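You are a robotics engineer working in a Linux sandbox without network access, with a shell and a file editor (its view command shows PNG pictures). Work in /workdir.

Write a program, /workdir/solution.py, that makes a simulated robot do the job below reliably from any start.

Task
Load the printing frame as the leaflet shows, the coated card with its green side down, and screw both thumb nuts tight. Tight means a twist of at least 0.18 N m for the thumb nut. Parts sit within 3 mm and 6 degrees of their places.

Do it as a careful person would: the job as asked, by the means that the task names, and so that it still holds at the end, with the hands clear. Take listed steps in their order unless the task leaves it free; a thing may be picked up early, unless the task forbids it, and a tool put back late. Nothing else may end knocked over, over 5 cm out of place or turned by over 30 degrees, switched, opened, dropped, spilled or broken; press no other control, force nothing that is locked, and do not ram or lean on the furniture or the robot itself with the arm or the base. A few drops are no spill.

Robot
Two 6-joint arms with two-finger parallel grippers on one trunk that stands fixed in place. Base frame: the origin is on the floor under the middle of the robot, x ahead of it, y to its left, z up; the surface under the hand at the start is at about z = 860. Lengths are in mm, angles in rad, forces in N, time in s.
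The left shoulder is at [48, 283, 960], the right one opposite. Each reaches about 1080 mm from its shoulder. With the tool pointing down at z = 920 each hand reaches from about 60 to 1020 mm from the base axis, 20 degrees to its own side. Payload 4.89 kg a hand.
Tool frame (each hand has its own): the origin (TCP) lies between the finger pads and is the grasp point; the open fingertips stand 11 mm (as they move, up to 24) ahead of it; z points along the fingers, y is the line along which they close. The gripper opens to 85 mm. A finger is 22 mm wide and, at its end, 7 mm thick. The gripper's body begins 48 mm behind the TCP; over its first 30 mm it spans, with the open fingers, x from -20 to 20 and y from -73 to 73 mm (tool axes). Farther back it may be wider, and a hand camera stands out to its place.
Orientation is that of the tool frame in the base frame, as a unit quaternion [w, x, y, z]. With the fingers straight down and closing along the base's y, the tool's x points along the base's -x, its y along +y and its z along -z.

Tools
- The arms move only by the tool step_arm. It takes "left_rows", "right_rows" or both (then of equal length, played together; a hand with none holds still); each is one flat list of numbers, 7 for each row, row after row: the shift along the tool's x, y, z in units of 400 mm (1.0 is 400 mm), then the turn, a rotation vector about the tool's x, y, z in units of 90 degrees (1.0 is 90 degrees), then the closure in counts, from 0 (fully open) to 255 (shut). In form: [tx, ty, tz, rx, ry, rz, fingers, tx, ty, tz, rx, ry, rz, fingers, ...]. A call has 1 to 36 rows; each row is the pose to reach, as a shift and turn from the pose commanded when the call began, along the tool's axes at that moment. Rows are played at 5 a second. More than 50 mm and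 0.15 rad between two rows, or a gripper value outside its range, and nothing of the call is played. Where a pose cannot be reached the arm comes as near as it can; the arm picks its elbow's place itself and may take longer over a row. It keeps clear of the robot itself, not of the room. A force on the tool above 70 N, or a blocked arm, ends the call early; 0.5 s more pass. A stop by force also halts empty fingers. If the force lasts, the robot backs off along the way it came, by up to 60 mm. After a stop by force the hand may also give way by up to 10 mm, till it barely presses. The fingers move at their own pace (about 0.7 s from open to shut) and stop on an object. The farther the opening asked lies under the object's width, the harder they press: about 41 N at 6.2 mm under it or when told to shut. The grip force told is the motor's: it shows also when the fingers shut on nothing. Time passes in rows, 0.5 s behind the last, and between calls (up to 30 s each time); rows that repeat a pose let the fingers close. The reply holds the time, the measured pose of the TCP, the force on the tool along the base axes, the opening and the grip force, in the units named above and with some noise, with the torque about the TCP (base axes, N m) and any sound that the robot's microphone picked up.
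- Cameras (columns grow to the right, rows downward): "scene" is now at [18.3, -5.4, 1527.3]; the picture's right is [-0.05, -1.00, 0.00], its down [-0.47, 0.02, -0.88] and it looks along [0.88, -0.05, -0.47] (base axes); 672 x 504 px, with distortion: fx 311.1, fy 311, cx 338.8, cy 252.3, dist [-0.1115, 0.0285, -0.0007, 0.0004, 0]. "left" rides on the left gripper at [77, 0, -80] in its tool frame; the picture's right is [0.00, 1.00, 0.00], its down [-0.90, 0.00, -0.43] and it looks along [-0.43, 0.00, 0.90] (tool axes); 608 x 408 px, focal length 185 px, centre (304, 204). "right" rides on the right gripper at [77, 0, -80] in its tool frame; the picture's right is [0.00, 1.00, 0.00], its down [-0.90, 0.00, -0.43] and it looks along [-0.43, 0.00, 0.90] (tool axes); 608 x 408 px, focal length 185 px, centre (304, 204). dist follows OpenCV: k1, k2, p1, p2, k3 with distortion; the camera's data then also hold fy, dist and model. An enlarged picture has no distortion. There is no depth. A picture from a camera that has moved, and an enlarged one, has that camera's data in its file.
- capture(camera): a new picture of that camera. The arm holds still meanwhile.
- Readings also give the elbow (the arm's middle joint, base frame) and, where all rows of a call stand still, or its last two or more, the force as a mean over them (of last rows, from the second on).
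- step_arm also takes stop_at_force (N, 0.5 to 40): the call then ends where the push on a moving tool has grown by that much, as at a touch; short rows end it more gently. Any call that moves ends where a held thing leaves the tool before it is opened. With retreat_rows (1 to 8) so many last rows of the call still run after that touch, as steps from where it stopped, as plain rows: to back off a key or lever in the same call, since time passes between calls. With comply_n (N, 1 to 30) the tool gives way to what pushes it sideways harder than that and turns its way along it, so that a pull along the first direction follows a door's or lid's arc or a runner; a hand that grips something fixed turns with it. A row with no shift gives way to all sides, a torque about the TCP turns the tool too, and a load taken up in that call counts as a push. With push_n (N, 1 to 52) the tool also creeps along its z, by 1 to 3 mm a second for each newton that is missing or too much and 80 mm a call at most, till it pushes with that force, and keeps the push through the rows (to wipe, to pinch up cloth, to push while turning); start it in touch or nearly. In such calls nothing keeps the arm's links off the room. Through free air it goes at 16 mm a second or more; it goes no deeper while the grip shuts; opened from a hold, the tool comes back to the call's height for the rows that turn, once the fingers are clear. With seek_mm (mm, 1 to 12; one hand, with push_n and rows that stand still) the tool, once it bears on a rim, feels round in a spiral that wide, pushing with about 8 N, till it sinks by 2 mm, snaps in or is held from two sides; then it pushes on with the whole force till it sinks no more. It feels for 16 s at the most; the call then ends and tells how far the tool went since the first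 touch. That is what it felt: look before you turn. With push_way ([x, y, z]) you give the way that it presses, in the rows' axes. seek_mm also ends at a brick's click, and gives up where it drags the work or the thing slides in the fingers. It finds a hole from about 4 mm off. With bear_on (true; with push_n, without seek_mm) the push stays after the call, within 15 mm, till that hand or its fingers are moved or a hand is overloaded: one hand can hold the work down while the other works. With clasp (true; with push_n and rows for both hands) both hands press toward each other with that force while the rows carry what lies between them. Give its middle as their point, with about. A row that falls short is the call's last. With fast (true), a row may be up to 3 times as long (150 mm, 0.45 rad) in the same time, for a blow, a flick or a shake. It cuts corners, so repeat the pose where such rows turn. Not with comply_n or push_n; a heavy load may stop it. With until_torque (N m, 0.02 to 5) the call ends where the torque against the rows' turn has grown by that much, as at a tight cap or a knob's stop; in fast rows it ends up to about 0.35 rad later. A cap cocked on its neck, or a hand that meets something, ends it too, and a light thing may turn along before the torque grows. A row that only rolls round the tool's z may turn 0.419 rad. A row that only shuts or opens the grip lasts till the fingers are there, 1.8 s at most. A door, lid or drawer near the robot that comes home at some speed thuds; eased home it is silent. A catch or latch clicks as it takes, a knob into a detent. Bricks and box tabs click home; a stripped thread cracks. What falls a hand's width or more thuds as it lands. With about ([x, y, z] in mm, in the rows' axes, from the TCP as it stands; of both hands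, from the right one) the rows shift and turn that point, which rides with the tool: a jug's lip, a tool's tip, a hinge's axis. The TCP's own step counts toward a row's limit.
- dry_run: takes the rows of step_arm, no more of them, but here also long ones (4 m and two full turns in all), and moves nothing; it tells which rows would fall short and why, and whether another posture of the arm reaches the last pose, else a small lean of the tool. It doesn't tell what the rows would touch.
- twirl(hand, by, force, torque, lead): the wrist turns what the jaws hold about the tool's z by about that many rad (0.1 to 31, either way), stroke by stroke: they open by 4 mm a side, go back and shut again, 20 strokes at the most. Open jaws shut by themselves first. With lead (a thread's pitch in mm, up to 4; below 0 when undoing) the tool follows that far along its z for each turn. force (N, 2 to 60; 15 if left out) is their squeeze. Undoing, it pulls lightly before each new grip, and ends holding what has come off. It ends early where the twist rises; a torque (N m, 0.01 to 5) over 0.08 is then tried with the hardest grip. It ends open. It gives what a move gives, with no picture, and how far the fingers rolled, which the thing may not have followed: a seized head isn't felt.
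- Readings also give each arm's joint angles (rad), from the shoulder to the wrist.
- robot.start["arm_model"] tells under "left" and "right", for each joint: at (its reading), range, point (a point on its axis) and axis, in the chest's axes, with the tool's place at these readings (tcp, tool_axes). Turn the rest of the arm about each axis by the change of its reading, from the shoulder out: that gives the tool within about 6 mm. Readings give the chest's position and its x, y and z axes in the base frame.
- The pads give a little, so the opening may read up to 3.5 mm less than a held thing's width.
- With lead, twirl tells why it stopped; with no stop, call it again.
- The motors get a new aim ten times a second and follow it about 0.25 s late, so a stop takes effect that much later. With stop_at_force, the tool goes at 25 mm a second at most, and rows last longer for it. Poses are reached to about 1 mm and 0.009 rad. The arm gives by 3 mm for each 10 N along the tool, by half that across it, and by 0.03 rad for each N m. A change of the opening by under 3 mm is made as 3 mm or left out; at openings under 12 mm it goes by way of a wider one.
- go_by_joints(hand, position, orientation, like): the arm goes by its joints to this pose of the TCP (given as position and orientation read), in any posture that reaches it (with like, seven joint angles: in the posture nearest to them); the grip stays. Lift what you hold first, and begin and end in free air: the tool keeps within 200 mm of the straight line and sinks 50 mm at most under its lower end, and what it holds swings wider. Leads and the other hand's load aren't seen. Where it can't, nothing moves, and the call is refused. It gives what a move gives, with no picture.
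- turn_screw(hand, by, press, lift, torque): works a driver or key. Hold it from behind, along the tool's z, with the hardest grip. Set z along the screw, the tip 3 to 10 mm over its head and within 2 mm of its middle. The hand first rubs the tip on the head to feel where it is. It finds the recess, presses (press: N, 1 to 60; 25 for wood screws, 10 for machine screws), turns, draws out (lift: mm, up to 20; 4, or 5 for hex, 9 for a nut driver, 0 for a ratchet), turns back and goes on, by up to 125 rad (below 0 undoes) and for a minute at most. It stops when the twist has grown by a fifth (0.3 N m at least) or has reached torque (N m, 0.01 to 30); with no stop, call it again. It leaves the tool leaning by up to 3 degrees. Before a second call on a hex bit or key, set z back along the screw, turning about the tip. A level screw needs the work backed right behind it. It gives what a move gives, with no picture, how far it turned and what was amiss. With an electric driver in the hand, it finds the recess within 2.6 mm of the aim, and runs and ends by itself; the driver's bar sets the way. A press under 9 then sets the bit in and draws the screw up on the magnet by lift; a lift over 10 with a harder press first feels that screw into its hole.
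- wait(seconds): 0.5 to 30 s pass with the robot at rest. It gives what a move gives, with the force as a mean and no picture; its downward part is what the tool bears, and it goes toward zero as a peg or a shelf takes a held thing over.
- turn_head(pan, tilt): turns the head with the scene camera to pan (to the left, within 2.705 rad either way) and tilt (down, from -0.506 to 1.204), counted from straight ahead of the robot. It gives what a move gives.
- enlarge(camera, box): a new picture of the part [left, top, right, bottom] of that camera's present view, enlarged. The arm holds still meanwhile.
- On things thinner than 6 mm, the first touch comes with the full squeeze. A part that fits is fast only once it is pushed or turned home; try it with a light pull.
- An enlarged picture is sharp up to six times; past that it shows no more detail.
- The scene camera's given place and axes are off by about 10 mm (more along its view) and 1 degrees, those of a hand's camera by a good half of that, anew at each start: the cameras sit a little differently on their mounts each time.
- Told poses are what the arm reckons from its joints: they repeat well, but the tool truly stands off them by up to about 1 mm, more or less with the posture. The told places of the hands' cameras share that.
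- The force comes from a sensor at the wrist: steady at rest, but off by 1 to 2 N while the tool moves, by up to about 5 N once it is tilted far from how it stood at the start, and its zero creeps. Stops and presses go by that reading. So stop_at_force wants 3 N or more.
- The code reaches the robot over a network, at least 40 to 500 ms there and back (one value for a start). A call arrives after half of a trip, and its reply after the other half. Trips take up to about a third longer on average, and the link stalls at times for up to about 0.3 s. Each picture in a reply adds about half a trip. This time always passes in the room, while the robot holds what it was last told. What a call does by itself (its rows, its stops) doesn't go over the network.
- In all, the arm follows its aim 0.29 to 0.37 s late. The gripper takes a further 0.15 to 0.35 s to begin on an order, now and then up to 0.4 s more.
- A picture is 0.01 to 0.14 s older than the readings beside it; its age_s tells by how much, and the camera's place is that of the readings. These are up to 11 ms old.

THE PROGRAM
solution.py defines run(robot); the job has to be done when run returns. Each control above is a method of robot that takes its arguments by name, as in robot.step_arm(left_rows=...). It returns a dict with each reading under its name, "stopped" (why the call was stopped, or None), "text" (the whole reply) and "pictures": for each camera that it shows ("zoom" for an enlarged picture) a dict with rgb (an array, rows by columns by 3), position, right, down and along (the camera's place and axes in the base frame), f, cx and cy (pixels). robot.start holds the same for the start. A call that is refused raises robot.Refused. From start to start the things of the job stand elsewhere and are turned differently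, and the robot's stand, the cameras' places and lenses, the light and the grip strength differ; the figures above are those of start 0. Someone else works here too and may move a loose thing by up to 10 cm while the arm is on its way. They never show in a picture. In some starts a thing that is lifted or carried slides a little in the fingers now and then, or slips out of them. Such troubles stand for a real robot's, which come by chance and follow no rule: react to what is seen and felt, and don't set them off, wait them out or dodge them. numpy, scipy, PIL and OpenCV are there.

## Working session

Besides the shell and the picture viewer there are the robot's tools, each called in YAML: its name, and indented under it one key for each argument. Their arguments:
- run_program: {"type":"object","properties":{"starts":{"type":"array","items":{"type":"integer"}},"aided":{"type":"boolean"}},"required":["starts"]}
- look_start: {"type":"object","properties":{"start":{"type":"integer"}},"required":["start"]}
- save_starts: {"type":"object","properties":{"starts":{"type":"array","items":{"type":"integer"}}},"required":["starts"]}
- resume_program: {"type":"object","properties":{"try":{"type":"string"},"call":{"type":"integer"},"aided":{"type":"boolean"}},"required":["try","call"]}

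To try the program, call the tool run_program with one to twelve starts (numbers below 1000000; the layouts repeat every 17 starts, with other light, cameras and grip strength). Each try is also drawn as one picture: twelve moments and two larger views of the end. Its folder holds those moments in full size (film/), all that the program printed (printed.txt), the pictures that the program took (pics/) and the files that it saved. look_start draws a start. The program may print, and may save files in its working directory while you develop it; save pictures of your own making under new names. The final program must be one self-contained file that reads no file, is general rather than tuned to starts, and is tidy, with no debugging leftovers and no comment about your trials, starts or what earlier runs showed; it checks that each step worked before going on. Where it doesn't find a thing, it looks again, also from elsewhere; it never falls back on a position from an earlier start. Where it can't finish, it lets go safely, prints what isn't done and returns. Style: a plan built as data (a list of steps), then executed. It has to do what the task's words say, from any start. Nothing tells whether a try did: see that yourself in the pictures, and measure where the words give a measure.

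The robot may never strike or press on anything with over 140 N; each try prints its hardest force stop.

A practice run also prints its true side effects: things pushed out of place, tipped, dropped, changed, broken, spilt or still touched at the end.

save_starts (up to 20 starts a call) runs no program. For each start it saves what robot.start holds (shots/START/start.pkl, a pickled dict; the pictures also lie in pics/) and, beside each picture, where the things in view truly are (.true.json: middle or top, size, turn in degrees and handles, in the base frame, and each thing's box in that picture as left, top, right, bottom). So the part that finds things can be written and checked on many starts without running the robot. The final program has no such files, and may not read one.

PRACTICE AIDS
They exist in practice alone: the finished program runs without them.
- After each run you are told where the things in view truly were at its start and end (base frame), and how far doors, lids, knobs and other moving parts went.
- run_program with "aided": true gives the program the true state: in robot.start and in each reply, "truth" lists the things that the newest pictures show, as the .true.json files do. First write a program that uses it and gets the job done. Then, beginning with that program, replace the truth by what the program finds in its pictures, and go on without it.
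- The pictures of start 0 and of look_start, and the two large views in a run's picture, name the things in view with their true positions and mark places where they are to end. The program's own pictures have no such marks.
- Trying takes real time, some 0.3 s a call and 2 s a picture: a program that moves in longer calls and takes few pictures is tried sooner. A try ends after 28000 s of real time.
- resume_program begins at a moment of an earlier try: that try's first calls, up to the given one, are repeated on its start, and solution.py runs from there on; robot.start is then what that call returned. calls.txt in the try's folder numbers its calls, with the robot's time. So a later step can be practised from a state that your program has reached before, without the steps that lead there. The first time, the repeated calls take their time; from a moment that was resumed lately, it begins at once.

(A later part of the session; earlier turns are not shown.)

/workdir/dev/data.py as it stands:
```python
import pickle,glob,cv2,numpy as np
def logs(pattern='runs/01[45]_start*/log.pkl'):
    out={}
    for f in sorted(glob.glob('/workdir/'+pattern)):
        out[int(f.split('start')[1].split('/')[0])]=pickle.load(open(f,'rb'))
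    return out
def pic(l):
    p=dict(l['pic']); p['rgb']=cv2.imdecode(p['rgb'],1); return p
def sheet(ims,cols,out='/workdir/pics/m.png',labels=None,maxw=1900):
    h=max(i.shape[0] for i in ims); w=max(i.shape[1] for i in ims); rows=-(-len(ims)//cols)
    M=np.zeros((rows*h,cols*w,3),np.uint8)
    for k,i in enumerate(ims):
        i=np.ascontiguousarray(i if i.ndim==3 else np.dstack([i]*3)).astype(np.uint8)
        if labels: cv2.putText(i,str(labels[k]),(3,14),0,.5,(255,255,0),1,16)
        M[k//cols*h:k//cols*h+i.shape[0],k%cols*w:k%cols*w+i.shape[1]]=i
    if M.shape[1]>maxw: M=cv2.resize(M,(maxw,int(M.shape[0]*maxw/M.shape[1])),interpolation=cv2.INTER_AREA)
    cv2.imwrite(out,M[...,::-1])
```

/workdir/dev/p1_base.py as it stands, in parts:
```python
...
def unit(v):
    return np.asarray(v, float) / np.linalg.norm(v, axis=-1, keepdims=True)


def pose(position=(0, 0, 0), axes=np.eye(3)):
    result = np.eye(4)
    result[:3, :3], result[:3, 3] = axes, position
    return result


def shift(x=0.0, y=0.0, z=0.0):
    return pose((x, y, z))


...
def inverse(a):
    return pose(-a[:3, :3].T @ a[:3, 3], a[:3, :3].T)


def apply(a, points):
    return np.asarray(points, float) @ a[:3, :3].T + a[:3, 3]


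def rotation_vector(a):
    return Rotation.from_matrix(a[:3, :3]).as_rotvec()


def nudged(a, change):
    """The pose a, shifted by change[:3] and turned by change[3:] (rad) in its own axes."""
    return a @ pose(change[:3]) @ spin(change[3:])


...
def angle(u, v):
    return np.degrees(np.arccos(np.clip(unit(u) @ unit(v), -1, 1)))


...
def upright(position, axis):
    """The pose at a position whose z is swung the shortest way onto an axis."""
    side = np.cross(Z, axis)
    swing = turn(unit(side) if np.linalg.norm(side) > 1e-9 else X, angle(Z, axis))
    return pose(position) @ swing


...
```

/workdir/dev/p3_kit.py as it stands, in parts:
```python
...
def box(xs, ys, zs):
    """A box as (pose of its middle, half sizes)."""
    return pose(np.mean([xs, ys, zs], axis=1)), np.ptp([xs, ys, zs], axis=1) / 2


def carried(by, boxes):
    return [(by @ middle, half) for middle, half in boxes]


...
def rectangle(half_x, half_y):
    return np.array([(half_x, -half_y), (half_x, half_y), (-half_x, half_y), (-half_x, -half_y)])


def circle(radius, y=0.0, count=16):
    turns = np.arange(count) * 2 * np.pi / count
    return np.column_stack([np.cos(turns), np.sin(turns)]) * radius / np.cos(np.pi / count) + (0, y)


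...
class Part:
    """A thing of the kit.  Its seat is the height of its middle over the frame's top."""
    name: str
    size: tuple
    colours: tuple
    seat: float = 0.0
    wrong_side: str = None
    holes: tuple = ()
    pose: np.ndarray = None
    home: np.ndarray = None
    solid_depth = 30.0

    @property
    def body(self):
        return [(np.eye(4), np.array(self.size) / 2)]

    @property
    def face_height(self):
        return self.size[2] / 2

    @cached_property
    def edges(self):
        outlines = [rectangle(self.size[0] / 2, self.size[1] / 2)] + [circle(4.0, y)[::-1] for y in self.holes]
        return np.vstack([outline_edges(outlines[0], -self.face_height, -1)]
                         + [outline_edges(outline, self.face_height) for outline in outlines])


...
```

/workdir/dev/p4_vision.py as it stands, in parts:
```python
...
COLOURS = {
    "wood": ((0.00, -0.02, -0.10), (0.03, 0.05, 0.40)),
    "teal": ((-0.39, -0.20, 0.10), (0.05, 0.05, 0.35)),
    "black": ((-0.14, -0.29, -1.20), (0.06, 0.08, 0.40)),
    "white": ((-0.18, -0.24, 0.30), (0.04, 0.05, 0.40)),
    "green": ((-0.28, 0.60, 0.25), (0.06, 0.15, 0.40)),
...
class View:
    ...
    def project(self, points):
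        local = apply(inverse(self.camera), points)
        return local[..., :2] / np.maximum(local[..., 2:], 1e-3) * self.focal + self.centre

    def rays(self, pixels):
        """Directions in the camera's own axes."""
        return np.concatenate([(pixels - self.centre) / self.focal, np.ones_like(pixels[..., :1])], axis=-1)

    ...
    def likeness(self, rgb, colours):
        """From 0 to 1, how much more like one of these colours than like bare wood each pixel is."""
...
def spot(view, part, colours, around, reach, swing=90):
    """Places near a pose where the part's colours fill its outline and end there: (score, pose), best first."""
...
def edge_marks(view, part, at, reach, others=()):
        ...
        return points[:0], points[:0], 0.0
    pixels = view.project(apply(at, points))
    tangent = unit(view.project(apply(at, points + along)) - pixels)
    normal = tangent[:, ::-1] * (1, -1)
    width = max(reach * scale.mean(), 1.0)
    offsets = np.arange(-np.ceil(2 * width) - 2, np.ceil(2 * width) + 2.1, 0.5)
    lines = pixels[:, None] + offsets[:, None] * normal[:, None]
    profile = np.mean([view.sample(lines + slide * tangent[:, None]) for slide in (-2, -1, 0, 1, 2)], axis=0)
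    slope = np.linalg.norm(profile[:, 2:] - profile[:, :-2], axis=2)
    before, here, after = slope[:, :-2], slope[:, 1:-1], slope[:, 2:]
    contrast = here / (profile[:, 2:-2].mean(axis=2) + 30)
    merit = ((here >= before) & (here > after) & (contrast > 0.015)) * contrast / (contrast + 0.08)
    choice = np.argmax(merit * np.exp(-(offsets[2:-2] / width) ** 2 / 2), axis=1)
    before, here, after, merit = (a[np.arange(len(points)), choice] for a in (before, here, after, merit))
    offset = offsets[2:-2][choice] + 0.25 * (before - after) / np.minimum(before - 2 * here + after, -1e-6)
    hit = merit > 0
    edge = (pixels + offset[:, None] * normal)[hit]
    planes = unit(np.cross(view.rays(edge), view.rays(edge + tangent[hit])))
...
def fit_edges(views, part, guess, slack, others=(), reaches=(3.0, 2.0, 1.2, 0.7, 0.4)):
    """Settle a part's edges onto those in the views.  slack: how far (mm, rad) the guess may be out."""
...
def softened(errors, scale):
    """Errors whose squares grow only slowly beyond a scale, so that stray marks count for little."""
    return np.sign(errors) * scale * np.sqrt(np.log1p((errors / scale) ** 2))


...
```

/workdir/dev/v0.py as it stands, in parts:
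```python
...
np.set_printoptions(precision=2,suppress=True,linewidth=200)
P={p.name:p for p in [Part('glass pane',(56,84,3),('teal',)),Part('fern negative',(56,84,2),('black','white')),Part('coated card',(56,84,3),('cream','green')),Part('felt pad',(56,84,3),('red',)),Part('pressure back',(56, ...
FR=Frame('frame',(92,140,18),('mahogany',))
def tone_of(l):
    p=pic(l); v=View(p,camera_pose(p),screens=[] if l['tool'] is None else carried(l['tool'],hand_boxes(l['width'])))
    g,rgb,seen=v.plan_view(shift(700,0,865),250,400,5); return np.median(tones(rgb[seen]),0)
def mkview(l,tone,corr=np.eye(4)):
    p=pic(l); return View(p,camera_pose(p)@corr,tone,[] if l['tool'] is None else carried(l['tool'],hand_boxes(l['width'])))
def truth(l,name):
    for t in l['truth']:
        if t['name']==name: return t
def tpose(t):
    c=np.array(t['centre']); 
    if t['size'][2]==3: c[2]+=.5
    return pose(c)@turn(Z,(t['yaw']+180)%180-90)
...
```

View /workdir/pics/m.png

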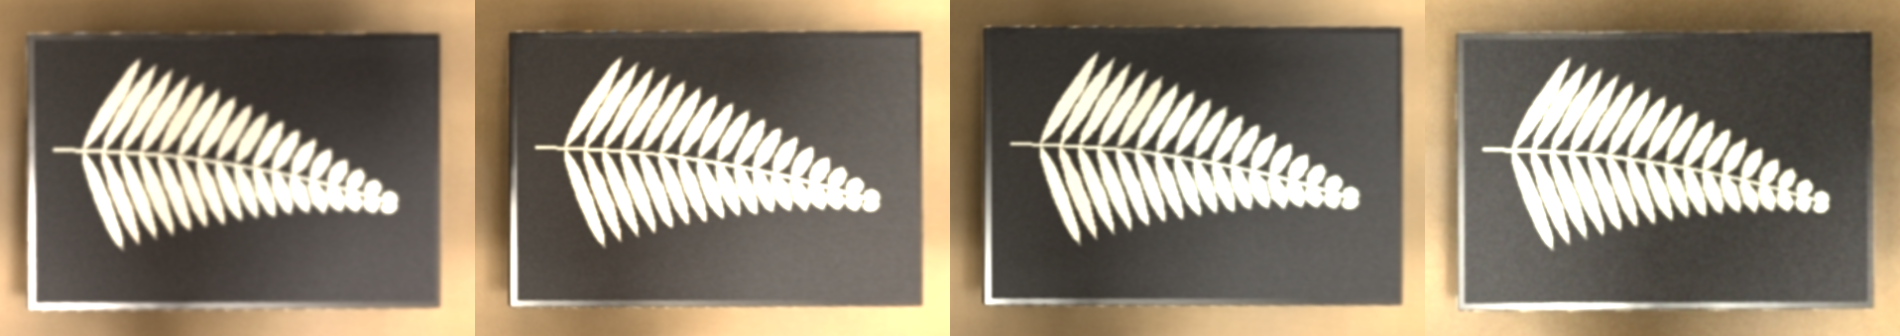

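```bash
cd /workdir/dev; python3 - <<'E'
s=open('p3_kit.py').read()
s=s.replace("    holes: tuple = ()\n","    holes: tuple = ()\n    margin: float = 0.0\n")
s=s.replace("""        outlines = [rectangle(self.size[0] / 2, self.size[1] / 2)] + [circle(4.0, y)[::-1] for y in self.holes]
""","""        outlines = [rectangle(self.size[0] / 2 - inset, self.size[1] / 2 - inset) for inset in sorted({0, self.margin})]
        outlines += [circle(4.0, y)[::-1] for y in self.holes]
""")
s+='''

class Nut(Part):
    """A thumb nut; its origin is the middle of its head."""
    face_height = 0.0
    HEAD_HALF, HUB_END = 4.75, -10.25
    RINGS = np.array([(12.3, 4.75), (13.0, 3.7), (13.0, -3.7), (12.3, -4.75), (7.0, -10.25)])

    @property
    def body(self):
        return [box((-12, 12), (-12, 12), (-self.HEAD_HALF, self.HEAD_HALF)), box((-6, 6), (-6, 6), (self.HUB_END, 0))]

    def extent(self, axis, directions):
        """How far the nut reaches from its origin in each direction."""
        along = np.asarray(directions) @ axis
        across = np.sqrt(np.maximum(1 - along ** 2, 1e-4))
        return np.max(np.multiply.outer(across, self.RINGS[:, 0]) + np.multiply.outer(along, self.RINGS[:, 1]), axis=-1)
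'''
open('p3_kit.py','w').write(s)
s=open('v0.py').read()
s=s.replace("('black','white'))","('black','white'),margin=1.2)").replace("def tone_of","NUT=Nut('nut',(26,26,15),('brass',))\ndef tone_of")
open('v0.py','w').write(s)
E
cat >> p4_vision.py <<'E'


def nut_marks(view, point):
    """The brass blob at a point: normals of the planes that graze it, and the ray to its hole if seen."""
    pixel, scale = view.project(point), view.focal / np.linalg.norm(point - view.eye)
    rows, columns = np.indices(view.rgb.shape[:2])
    distance = np.hypot(columns - pixel[0], rows - pixel[1]) / scale
    brush = cv2.getStructuringElement(cv2.MORPH_ELLIPSE, (int(scale) * 2 + 1,) * 2)
    brass = ((view.likeness(view.rgb, ("brass",)) > 0.5) & (distance < 30)).astype(np.uint8)
    labels, count = ndimage.label(cv2.morphologyEx(cv2.morphologyEx(brass, cv2.MORPH_CLOSE, brush),
                                                   cv2.MORPH_OPEN, brush))
    central = np.bincount(labels[distance < 14], minlength=count + 2)[1:]
    if central.max() < 100 * scale ** 2:
        return None
    blob = ndimage.binary_fill_holes(labels == 1 + central.argmax())
    pixels = np.argwhere(blob)[:, ::-1]
    outward = unit(circle(1.0, count=32))
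    rim = pixels[np.argmax(pixels @ outward.T, axis=0)] + 0.3 * outward
    planes = unit(np.cross(view.rays(rim + outward[:, ::-1] * (-1, 1)), view.rays(rim))) @ view.camera[:3, :3].T

    red = view.rgb[..., 0]
    dark = blob & (red < 0.55 * np.median(red[blob]))
    labels, _ = ndimage.label(cv2.morphologyEx(dark.astype(np.uint8), cv2.MORPH_OPEN, brush))
    areas = np.bincount(labels.ravel(), minlength=2)[1:] / scale ** 2
    if not 9 < areas.max() < 45:
        return planes, None
    hole = np.argwhere(labels == 1 + areas.argmax()).mean(axis=0)[::-1]
    return planes, unit(view.camera[:3, :3] @ view.rays(hole))


def fit_nut(sightings, nut, guess, slack):
    """Settle a nut into its outlines.  Returns its pose and the remaining error (mm)."""
    def residuals(trial):
        at = nudged(guess, np.append(trial, 0))
        middle, axis, errors = at[:3, 3], at[:3, 2], []
        for eye, planes, hole in sightings:
            errors.append(planes @ (middle - eye) + nut.extent(axis, planes))
            if hole is not None:
                mouth = middle + axis * (nut.HEAD_HALF if hole @ axis < 0 else nut.HUB_END)
                errors += [np.cross(hole, mouth - eye)] * 6
        return np.append(softened(np.concatenate(errors), 0.5), trial / slack[:5])
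    result = least_squares(residuals, np.zeros(5), method="lm", x_scale=(1, 1, 1, 0.1, 0.1), max_nfev=150)
    return nudged(guess, np.append(result.x, 0)), np.sqrt(np.mean(result.fun[:-5] ** 2))
E
cat > v4.py <<'E'
exec(open('v0.py').read())
import time
D=logs(); CAL=pickle.load(open('cal.pkl','rb')); ims=[]
AX=[unit(np.array(a,float)) for a in product((-1,0,1),repeat=3) if any(a) and sum(map(abs,a))!=2]
def drawnut(v,at):
    im=v.rgb.astype(np.uint8).copy()
    for r,z in list(NUT.RINGS[[0,3,4]])+[(3.2,4.75)]:
        c=v.project(apply(at,np.c_[circle(r,count=40),np.full(40,z)])); cv2.polylines(im,[(c*16).round().astype(np.int32)],True,(0,255,255),1,16,4)
    return im
for s,L in D.items():
    ls=[l for l in L if l['tag']=='nutlook']; corr,tn=CAL[s,'right']
    sv=[l for l in L if l['tag']=='survey'][1]
    c=spot(mkview(sv,tn,corr),NUT,NUT.colours,shift(760,-150,872),(220,330),0)
    print(s,'survey',[(round(float(a),2),b[:2,3].round().tolist()) for a,b in c])
    for k in (0,2):
        vs=[mkview(l,tn,corr) for l in ls[k:k+2]]
        ts=[t for t in ls[k]['truth'] if t['name']=='thumb nut']; t=min(ts,key=lambda t:np.linalg.norm(vs[0].project(np.array(t['centre']))-[304,204]))
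        c=np.array(t['centre']); t0=time.time()
        S=[(v.eye,*nut_marks(v,c+[2,-2,3])) for v in vs]
        R=sorted([fit_nut(S,NUT,upright(c,a),np.array([30,30,30,9,9])) for a in AX],key=lambda r:r[1])
        at,e=R[0]; second=next((r for r in R if angle(r[0][:3,2],at[:3,2])>15),(at,9))
        print('  ',c,'tilt',t['tilt'],'-> %.1f'%angle(at[:3,2],Z),'err',apply(at,[0,0,-2.75])-c,'rms %.2f 2nd %.2f (%d)'%(e,second[1],angle(second[0][:3,2],at[:3,2])),[x[2] is not None for x in S],round(time.time()-t0,1))
        ims+=[cv2.resize(drawnut(v,at)[:,100:508],(236,236),interpolation=cv2.INTER_AREA) for v in vs]
sheet(ims,8)
E
python3 v4.py; python3 v2.py 100 108 2 11 | grep negat
```

```text
11 survey [(0.79, [718.0, -364.0]), (0.72, [702.0, -272.0])]
   [ 703. -271.  871.] tilt 56 -> 56.6 err [ 1.1  -0.16  0.1 ] rms 0.24 2nd 0.45 (165) [True, True] 0.4
   [ 717. -360.  873.] tilt 90 -> 89.0 err [ 0.89  0.07 -0.42] rms 0.20 2nd 0.42 (34) [False, False] 0.2
2 survey [(0.83, [700.0, -110.0]), (0.75, [958.0, -90.0])]
   [ 701. -111.  868.] tilt 7 -> 163.3 err [-1.79  0.16  5.53] rms 0.26 2nd 0.26 (180) [False, False] 0.3
   [959. -90. 868.] tilt 7 -> 9.4 err [-0.57  1.24  0.04] rms 0.18 2nd 0.43 (166) [True, True] 0.3
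100 survey [(0.72, [916.0, -228.0]), (0.68, [888.0, -410.0])]
   [ 913. -225.  873.] tilt 90 -> 89.6 err [ 0.56 -2.59 -0.89] rms 0.27 2nd 0.54 (158) [True, False] 0.2
   [ 889. -403.  873.] tilt 90 -> 88.9 err [-0.14 -3.45 -0.24] rms 0.18 2nd 0.43 (37) [False, False] 0.2
101 survey [(0.76, [892.0, -364.0]), (0.69, [882.0, -432.0])]
   [ 888. -358.  875.] tilt 0 -> 2.2 err [-1.05 -0.66  2.05] rms 0.25 2nd 0.40 (176) [True, True] 0.3
   [ 885. -433.  867.] tilt 0 -> 2.0 err [-1.27 -1.04  2.  ] rms 0.24 2nd 0.38 (175) [True, True] 0.3
103 survey [(0.8, [948.0, -154.0]), (0.8, [700.0, -228.0])]
   [ 701. -227.  868.] tilt 7 -> 7.4 err [-0.46 -0.45  1.51] rms 0.24 2nd 0.25 (163) [True, False] 0.2
   [ 939. -154.  875.] tilt 0 -> 1.6 err [-0.05 -0.87  1.34] rms 0.20 2nd 0.37 (175) [True, True] 0.3
105 survey [(0.78, [830.0, -306.0]), (0.65, [650.0, -212.0])]
   [ 652. -211.  870.] tilt 49 -> 50.5 err [1.18 0.08 0.29] rms 0.22 2nd 0.44 (167) [True, True] 0.2
   [ 829. -304.  867.] tilt 0 -> 1.9 err [1.36 0.13 0.61] rms 0.20 2nd 0.29 (161) [True, False] 0.2
108 survey [(0.77, [898.0, -292.0]), (0.76, [884.0, -224.0])]
   [ 892. -288.  875.] tilt 0 -> 2.2 err [0.03 0.29 0.27] rms 0.28 2nd 0.40 (175) [True, True] 0.3
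   [ 880. -223.  875.] tilt 0 -> 2.3 err [ 0.45  0.24 -0.3 ] rms 0.23 2nd 0.41 (177) [True, True] 0.3
109 survey [(0.78, [912.0, -196.0]), (0.54, [908.0, -58.0])]
   [909. -57. 870.] tilt 47 -> 48.5 err [ 0.58 -0.84 -1.13] rms 0.19 2nd 0.53 (152) [False, True] 0.3
   [ 914. -195.  867.] tilt 0 -> 1.4 err [ 1.11 -0.89 -0.32] rms 0.21 2nd 0.39 (176) [True, True] 0.2
100 look fern negative sc 1.00 sup 0.82 e [ 0.4 -0.1 -0.6 -1.4 -0.5 -0.1]
100 grip fern negative sc 0.89 sup 0.75 e [ 0.7  0.2  0.7 -0.9  0.1  0.4] h [-0.1  0.3 17. ]
100 lift fern negative sc 0.88 sup 0.74 e [ 0.4  0.1  0.4 -1.2 -0.1  0.4] h [-0.2  0.  16.9]
100 over fern negative sc 0.82 sup 0.66 e [ 0.9  0.   1.9 -1.2  0.8  0.8] h [ 0.2 -0.3 16. ] F 0.89 [0.9 0.2 0.4 0.1]
100 near fern negative sc 0.78 sup 0.68 e [-0.  -1.   2.2 -1.9  0.   0.4] h [ 0.4  0.1 15.4] F 0.80 [ 0.5  0.3 -1.   0.1]
100 placed fern negati sc 0.85 sup 0.70 e [ 0.1  0.6 -1.2 -1.1 -0.2  0.3] F 0.91 [ 0.6 -0.4 -0.7  0.2]
108 look fern negative sc 0.99 sup 0.90 e [ 0.3  1.8 -1.7 -0.1 -0.5  0. ]
108 grip fern negative sc 0.89 sup 0.70 e [-0.2  0.   1.9 -2.   0.9  0.6] h [-0.2  0.3 15.7]
108 lift fern negative sc 0.88 sup 0.70 e [-0.2 -0.   2.1 -2.3  0.1  0.6] h [-0.3  0.2 15.7]
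108 over fern negative sc 0.86 sup 0.66 e [-0.3 -0.2  1.7 -1.6 -0.9 -0.5] h [ 0.2 -0.4 16. ] F 0.83 [ 0.   1.  -0.5  0.4]
108 near fern negative sc 0.86 sup 0.58 e [-0.6 -0.9  1.8 -1.  -0.7 -0.2] h [ 0.6  0.4 15.3] F 0.87 [-0.   1.  -1.3  0.1]
108 placed fern negati sc 0.92 sup 0.87 e [ 0.   1.6  0.5 -1.9 -0.8  0.2] F 0.92 [ 0.2  0.6 -1.1  0.2]
2 look fern negative sc 1.00 sup 0.89 e [-0.4  1.3  0.1  0.2 -0.4 -0.1]
2 grip fern negative sc 0.91 sup 0.91 e [-0.8  1.   1.2 -0.3 -0.1  0. ] h [-1.7  0.6 16.8]
2 lift fern negative sc 0.91 sup 0.77 e [-1.3  0.6  2.3 -0.3  0.3  0.2] h [-1.3  0.9 15.3]
2 over fern negative sc 0.89 sup 0.85 e [-0.6  1.2  0.3  0.2 -0.1  0.2] h [-1.9  0.6 17.3] F 0.88 [-0.3  0.9  0.8  0. ]
2 near fern negative sc 0.87 sup 0.71 e [ 0.  -0.4  2.8 -0.5 -0.2 -0. ] h [-0.3 -0.1 15. ] F 0.90 [ 0.2  1.3  0.4 -0.1]
2 placed fern negati sc 0.92 sup 0.78 e [-0.1  1.8  2.1 -1.6 -1.4 -0.7] F 0.93 [-0.5  0.6  1.   0.1]
11 look fern negative sc 1.00 sup 0.96 e [ 0.5  0.8 -1.1  0.3 -0.4  0.2]
11 grip fern negative sc 0.87 sup 0.82 e [ 0.6  1.   1.9 -0.6 -0.1  0.2] h [ 0.4  0.3 16.2]
11 lift fern negative sc 0.86 sup 0.77 e [ 0.1  0.9  1.3 -1.9 -0.3 -0.3] h [ 0.1  0.  17.2]
11 over fern negative sc 0.86 sup 0.77 e [-0.1  0.3  1.7  1.2 -1.6  0.5] h [ 1.7  0.7 16.7] F 0.77 [ 0.9 -0.  -0.9 -0.1]
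11 near fern negative sc 0.76 sup 0.80 e [ 0.5 -0.2  1.9  0.8 -1.7  0.5] h [ 1.2  0.4 16.8] F 0.81 [ 0.7  0.9  0.4 -0.2]
11 placed fern negati sc 0.92 sup 0.84 e [ 0.8 -0.6  2.  -0.1 -0.1  0.7] F 0.87 [1.1 0.6 0.2 0.3]
```

```bash
cd /workdir/dev; python3 - <<'E'
s=open('p3_kit.py').read()
s=s.replace("    margin: float = 0.0\n","    glossy: bool = False\n")
s=s.replace("""        outlines = [rectangle(self.size[0] / 2 - inset, self.size[1] / 2 - inset) for inset in sorted({0, self.margin})]
        outlines += [circle(4.0, y)[::-1] for y in self.holes]
""","""        outlines = [rectangle(self.size[0] / 2, self.size[1] / 2)] + [circle(4.0, y)[::-1] for y in self.holes]
""")
open('p3_kit.py','w').write(s)
s=open('v0.py').read()
s=s.replace("margin=1.2","glossy=True")
open('v0.py','w').write(s)
s=open('p4_vision.py').read()
s=s.replace("""    slope = np.linalg.norm(profile[:, 2:] - profile[:, :-2], axis=2)
""","""    steps = profile[:, 2:] - profile[:, :-2]
    if part.glossy:
        redness, blueness, _ = view.bench_tone + COLOURS["white"][0]
        sheen = unit(np.exp([redness, 0, -blueness]))
        steps = 2.5 * (steps - GL * (steps @ sheen)[..., None] * sheen)
    slope = np.linalg.norm(steps, axis=2)
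""")
s=s.replace("""    red = view.rgb[..., 0]
    dark = blob & (red < 0.55 * np.median(red[blob]))
""","""    green = view.rgb[..., 1]
    dark = blob & (green < 0.66 * np.median(green[blob]))
""")
open('p4_vision.py','w').write(s)
E
cat > v5.py <<'E'
exec(open('v0.py').read())
D=logs(); CAL=pickle.load(open('cal.pkl','rb'))
def six(a): return np.r_[a[:3,3],np.degrees(rotation_vector(a))]
p=P['fern negative']; cases=[]
for s,L in D.items():
    g=[l for l in L if l['tag']=='look glass pane'][0]; corr,tn=CAL[s,'left']; T=tpose(truth(g,'glass pane'))
    off=fit_edges([mkview(g,tn,corr)],P['glass pane'],T,np.array([3,3,3,.05,.05,.05]))[0][:3,3]-T[:3,3]
    for l in L:
        k,_,n=l['tag'].partition(' ')
        if n!=p.name or k not in('look','grip','lift','over','near','placed') or (s==105 and l is not None and truth(l,n)['yaw']!=-90): continue
        v=mkview(l,tn,corr); T=pose(off)@tpose(truth(l,n)); ft=truth(l,'printing frame')
        o=carried(pose(off)@pose([*ft['centre'][:2],886]),FR.body) if ft else []
        cases.append((k,v,T,o,spot(v,p,p.colours,T,(8,8),10)[0][1]))
for GL in (0,.8,.9,.95,1):
    R={}
    for k,v,T,o,g in cases:
        at,sup=fit_edges([v],p,g,np.array([3,3,3,.05,.05,.05]),o); R.setdefault(k,[]).append(np.r_[six(inverse(T)@at),sup])
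    print('GL',GL)
    for k,r in R.items(): r=np.array(r); print(f'  {k:7s}',r.mean(0),r.std(0),np.abs(r).max(0)[:6])
E
python3 v5.py; echo 'GL=.9' >> v0.py; python3 v4.py | grep -v survey
```

```text
GL 0
  look    [-0.09  0.48 -1.28  0.47 -0.26 -0.04  0.95] [0.19 0.61 1.15 0.84 0.23 0.2  0.06] [0.4  1.72 3.35 1.86 0.58 0.34]
  grip    [ 0.01  0.39 -0.18 -0.03  0.07  0.1   0.99] [0.44 0.22 0.18 0.19 0.27 0.26 0.01] [0.74 0.6  0.48 0.34 0.51 0.43]
  lift    [-0.13  0.19 -0.39  0.09 -0.01  0.05  0.95] [0.44 0.25 0.33 0.77 0.33 0.28 0.02] [0.61 0.46 1.01 2.04 0.58 0.45]
  over    [-0.03  0.14 -0.13  0.48  0.22  0.2   0.93] [0.52 0.47 0.51 0.48 0.37 0.28 0.04] [0.75 0.75 0.87 1.39 0.59 0.54]
  near    [-0.22 -0.12 -0.09  0.44 -0.03 -0.02  0.94] [0.42 0.44 0.6  0.36 0.47 0.35 0.05] [0.76 0.86 0.86 1.   0.73 0.48]
  placed  [-0.03 -0.35  0.33 -0.63 -0.53  0.12  0.93] [0.45 1.04 0.65 0.87 0.44 0.31 0.04] [0.84 2.26 1.57 1.78 1.29 0.55]
GL 0.8
  look    [ 0.01  0.16 -0.43 -0.12 -0.19  0.01  0.95] [0.13 0.24 0.14 0.24 0.17 0.19 0.04] [0.2  0.64 0.63 0.5  0.4  0.32]
  grip    [ 0.01  0.32 -0.1  -0.05  0.05  0.12  0.94] [0.44 0.23 0.19 0.19 0.3  0.26 0.06] [0.74 0.59 0.38 0.4  0.58 0.49]
  lift    [-0.07  0.15 -0.17 -0.2   0.1   0.12  0.94] [0.4  0.29 0.38 0.23 0.33 0.25 0.05] [0.6  0.43 0.69 0.71 0.56 0.45]
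  over    [-0.05  0.12  0.03  0.25  0.18  0.16  0.92] [0.52 0.48 0.58 0.42 0.35 0.26 0.05] [0.74 0.69 1.14 1.07 0.56 0.45]
  near    [-0.18 -0.15  0.08  0.2   0.    0.04  0.94] [0.38 0.41 0.63 0.28 0.32 0.27 0.04] [0.72 0.85 1.2  0.54 0.56 0.4 ]
  placed  [-0.1  -0.41  0.39 -0.39 -0.25  0.24  0.95] [0.36 1.02 0.67 0.82 0.26 0.21 0.05] [0.76 2.19 1.51 1.71 0.69 0.54]
GL 0.9
  look    [-0.01  0.09 -0.26 -0.24 -0.19  0.01  0.95] [0.13 0.26 0.19 0.22 0.14 0.19 0.05] [0.21 0.59 0.61 0.61 0.35 0.3 ]
  grip    [ 0.01  0.28 -0.03 -0.13  0.05  0.12  0.91] [0.43 0.22 0.23 0.2  0.29 0.25 0.08] [0.73 0.54 0.39 0.59 0.47 0.46]
  lift    [-0.07  0.15 -0.17 -0.24  0.09  0.12  0.91] [0.41 0.29 0.39 0.24 0.33 0.25 0.08] [0.6  0.46 0.74 0.75 0.55 0.45]
  over    [-0.04  0.06  0.16  0.08  0.18  0.16  0.92] [0.52 0.46 0.62 0.42 0.35 0.27 0.05] [0.74 0.63 1.32 0.92 0.56 0.46]
  near    [-0.16 -0.17  0.11  0.15  0.01  0.07  0.92] [0.38 0.37 0.61 0.29 0.3  0.25 0.05] [0.71 0.84 1.21 0.52 0.55 0.37]
  placed  [-0.1  -0.6   0.51  0.05 -0.22  0.25  0.96] [0.36 0.98 0.75 0.81 0.24 0.22 0.04] [0.73 2.13 1.81 1.54 0.5  0.57]
GL 0.95
  look    [-0.02  0.04 -0.18 -0.29 -0.19  0.01  0.94] [0.12 0.25 0.21 0.21 0.15 0.19 0.06] [0.21 0.56 0.55 0.71 0.38 0.3 ]
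  grip    [-0.    0.22  0.02 -0.18  0.02  0.11  0.9 ] [0.43 0.2  0.25 0.24 0.31 0.25 0.08] [0.72 0.5  0.49 0.7  0.54 0.45]
  lift    [-0.06  0.12 -0.19 -0.22  0.07  0.12  0.9 ] [0.41 0.27 0.41 0.26 0.35 0.26 0.09] [0.6  0.47 0.79 0.74 0.55 0.44]
  over    [-0.03  0.02  0.24 -0.04  0.15  0.16  0.91] [0.52 0.44 0.61 0.46 0.33 0.27 0.05] [0.74 0.58 1.36 0.87 0.52 0.41]
  near    [-0.13 -0.2   0.16  0.09  0.    0.08  0.9 ] [0.39 0.33 0.56 0.35 0.32 0.25 0.05] [0.69 0.83 1.13 0.54 0.61 0.37]
  placed  [-0.11 -0.62  0.55  0.16 -0.27  0.24  0.96] [0.36 0.94 0.76 0.75 0.3  0.22 0.03] [0.72 2.11 1.93 1.32 0.62 0.54]
GL 1
  look    [-0.02  0.01 -0.14 -0.32 -0.2   0.02  0.95] [0.12 0.26 0.23 0.22 0.17 0.18 0.06] [0.22 0.54 0.54 0.76 0.49 0.29]
  grip    [-0.01  0.18  0.06 -0.22 -0.01  0.1   0.9 ] [0.43 0.18 0.26 0.26 0.35 0.25 0.09] [0.7  0.37 0.53 0.78 0.6  0.43]
  lift    [-0.05  0.12 -0.21 -0.21  0.06  0.11  0.89] [0.41 0.27 0.42 0.27 0.37 0.26 0.09] [0.6  0.46 0.81 0.74 0.58 0.42]
  over    [-0.03 -0.02  0.28 -0.1   0.12  0.15  0.9 ] [0.51 0.44 0.61 0.49 0.34 0.28 0.04] [0.74 0.61 1.4  0.87 0.55 0.42]
  near    [-0.11 -0.24  0.22  0.04  0.    0.09  0.89] [0.38 0.3  0.5  0.38 0.31 0.25 0.05] [0.64 0.82 1.12 0.57 0.64 0.39]
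  placed  [-0.12 -0.61  0.53  0.24 -0.34  0.23  0.96] [0.35 0.94 0.77 0.71 0.37 0.24 0.04] [0.72 2.11 1.91 1.21 0.79 0.59]
   [ 703. -271.  871.] tilt 56 -> 56.7 err [ 1.09 -0.15  0.13] rms 0.24 2nd 0.45 (165) [True, True] 0.4
   [ 717. -360.  873.] tilt 90 -> 89.0 err [ 0.89  0.07 -0.42] rms 0.20 2nd 0.42 (34) [False, False] 0.2
   [ 701. -111.  868.] tilt 7 -> 11.1 err [-1.27  0.8   0.13] rms 0.25 2nd 0.26 (174) [False, True] 0.2
   [959. -90. 868.] tilt 7 -> 9.4 err [-0.57  1.24  0.03] rms 0.21 2nd 0.33 (163) [False, True] 0.2
   [ 913. -225.  873.] tilt 90 -> 88.9 err [ 0.55 -2.63 -1.  ] rms 0.29 2nd 0.48 (154) [False, False] 0.2
   [ 889. -403.  873.] tilt 90 -> 88.9 err [-0.14 -3.45 -0.24] rms 0.18 2nd 0.43 (37) [False, False] 0.2
   [ 888. -358.  875.] tilt 0 -> 6.2 err [-0.97 -0.44  1.91] rms 0.45 2nd 0.49 (176) [True, True] 0.5
   [ 885. -433.  867.] tilt 0 -> 1.7 err [-1.27 -1.03  2.  ] rms 0.23 2nd 0.38 (175) [True, True] 0.3
   [ 701. -227.  868.] tilt 7 -> 168.3 err [-1.06  0.12  7.06] rms 0.21 2nd 0.22 (175) [False, True] 0.2
   [ 939. -154.  875.] tilt 0 -> 171.1 err [-0.24 -0.4   6.69] rms 0.20 2nd 0.22 (172) [False, True] 0.2
   [ 652. -211.  870.] tilt 49 -> 49.2 err [1.16 0.1  0.41] rms 0.23 2nd 0.44 (159) [True, True] 0.2
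   [ 829. -304.  867.] tilt 0 -> 0.4 err [1.36 0.1  0.63] rms 0.19 2nd 0.38 (175) [True, True] 0.2
   [ 892. -288.  875.] tilt 0 -> 2.7 err [0.05 0.29 0.22] rms 0.26 2nd 0.41 (176) [True, True] 0.3
   [ 880. -223.  875.] tilt 0 -> 169.8 err [0.49 0.84 5.23] rms 0.24 2nd 0.25 (169) [False, True] 0.2
   [909. -57. 870.] tilt 47 -> 48.5 err [ 0.58 -0.84 -1.13] rms 0.19 2nd 0.53 (152) [False, True] 0.3
   [ 914. -195.  867.] tilt 0 -> 1.6 err [ 1.21 -0.89 -0.49] rms 0.45 2nd 0.46 (170) [True, True] 0.3
```

```bash
cd /workdir/dev; python3 - <<'E'
s=open('p4_vision.py').read()
s=s.replace("steps - GL * (","steps - 0.85 * (")
a=s.index("    green = view.rgb[..., 1]\n    dark = blob"); b=s.index("def fit_nut")
s=s[:a]+'''    green = view.rgb[..., 1]
    surround = cv2.morphologyEx(green, cv2.MORPH_CLOSE, np.ones((int(7.5 * scale),) * 2, np.uint8))
    labels, count = ndimage.label(cv2.morphologyEx((green < 0.7 * surround).astype(np.uint8), cv2.MORPH_OPEN, brush))
    for label in np.setdiff1d(labels[blob], np.append(labels[~blob], 0)):
        dark = np.argwhere(labels == label)[:, ::-1]
        narrow, wide = 4 * np.sqrt(np.linalg.eigvalsh(np.cov(dark.T))) / scale
        if 5.2 < wide < 7.8 and narrow > 2 and len(dark) / scale ** 2 > 0.72 * narrow * wide:
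            return planes, unit(view.camera[:3, :3] @ view.rays(dark.mean(axis=0)))
    return planes, None


'''+s[b:]
open('p4_vision.py','w').write(s)
E
cat >> v4.py <<'E'
if len(__import__('sys').argv)>1:
    def tot(q):
        Nut.RINGS=np.array([(q[0],q[2]),(q[1],q[3]),(q[1],-q[4]),(q[0],-q[5]),(q[6],-10.25)]); Nut.HEAD_HALF=q[2]
        out=[]
        for S,at,tl in ALL:
            a,e=fit_nut(S,NUT,at,np.array([30,30,30,9,9])); out+=[e*8,(angle(a[:3,2],Z)-tl)/3]
        return np.array(out)
    r=least_squares(tot,[12.3,13,4.75,3.7,3.7,4.75,7],diff_step=.02,max_nfev=12); print(r.x,r.fun[::2]/8,r.fun[1::2]*3)
E
sed -i 's/ims=\[\]$/ims=[]; ALL=[]/; s/        at,e=R\[0\];/        ALL.append((S,R[0][0],t["tilt"])); at,e=R[0];/' v4.py; python3 v4.py 1 | grep -v survey
```

```text
   [ 703. -271.  871.] tilt 56 -> 56.7 err [ 1.1  -0.16  0.11] rms 0.24 2nd 0.45 (165) [True, True] 0.4
   [ 717. -360.  873.] tilt 90 -> 89.2 err [ 0.82  0.07 -0.36] rms 0.49 2nd 0.54 (21) [False, True] 0.3
   [ 701. -111.  868.] tilt 7 -> 9.7 err [-1.21  0.89 -0.03] rms 0.25 2nd 0.43 (168) [True, True] 0.3
   [959. -90. 868.] tilt 7 -> 9.1 err [-0.59  1.23  0.06] rms 0.19 2nd 0.43 (165) [True, True] 0.3
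   [ 913. -225.  873.] tilt 90 -> 83.4 err [ 0.82 -2.78 -1.61] rms 0.54 2nd 0.64 (86) [False, True] 0.3
   [ 889. -403.  873.] tilt 90 -> 88.9 err [-0.14 -3.45 -0.24] rms 0.18 2nd 0.43 (37) [False, False] 0.2
   [ 888. -358.  875.] tilt 0 -> 1.9 err [-1.05 -0.65  2.05] rms 0.25 2nd 0.40 (176) [True, True] 0.3
   [ 885. -433.  867.] tilt 0 -> 1.8 err [-1.27 -1.03  2.01] rms 0.23 2nd 0.38 (175) [True, True] 0.3
   [ 701. -227.  868.] tilt 7 -> 7.5 err [-0.44 -0.5   1.45] rms 0.23 2nd 0.40 (175) [True, True] 0.2
   [ 939. -154.  875.] tilt 0 -> 1.6 err [-0.05 -0.87  1.34] rms 0.20 2nd 0.37 (175) [True, True] 0.3
   [ 652. -211.  870.] tilt 49 -> 49.2 err [1.16 0.1  0.4 ] rms 0.23 2nd 0.44 (159) [True, True] 0.3
   [ 829. -304.  867.] tilt 0 -> 0.6 err [1.35 0.11 0.63] rms 0.19 2nd 0.37 (175) [True, True] 0.2
   [ 892. -288.  875.] tilt 0 -> 2.8 err [0.05 0.28 0.23] rms 0.26 2nd 0.41 (176) [True, True] 0.3
   [ 880. -223.  875.] tilt 0 -> 2.2 err [ 0.45  0.24 -0.3 ] rms 0.23 2nd 0.41 (177) [True, True] 0.3
   [909. -57. 870.] tilt 47 -> 48.2 err [ 0.54 -0.83 -1.13] rms 0.50 2nd 0.65 (92) [False, True] 0.2
   [ 914. -195.  867.] tilt 0 -> 1.2 err [ 1.1  -0.89 -0.31] rms 0.21 2nd 0.39 (176) [True, True] 0.2
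[12.19 12.71  4.69  3.68  3.65  4.73  6.99] [0.22 0.49 0.21 0.14 0.55 0.18 0.16 0.15 0.2  0.19 0.22 0.18 0.2  0.19 0.49 0.16] [-0.45 -0.43  2.61  1.04 -6.6  -0.78  1.34  1.07  1.95  1.57 -0.21  0.99  2.2   1.89  0.6   1.08]
```

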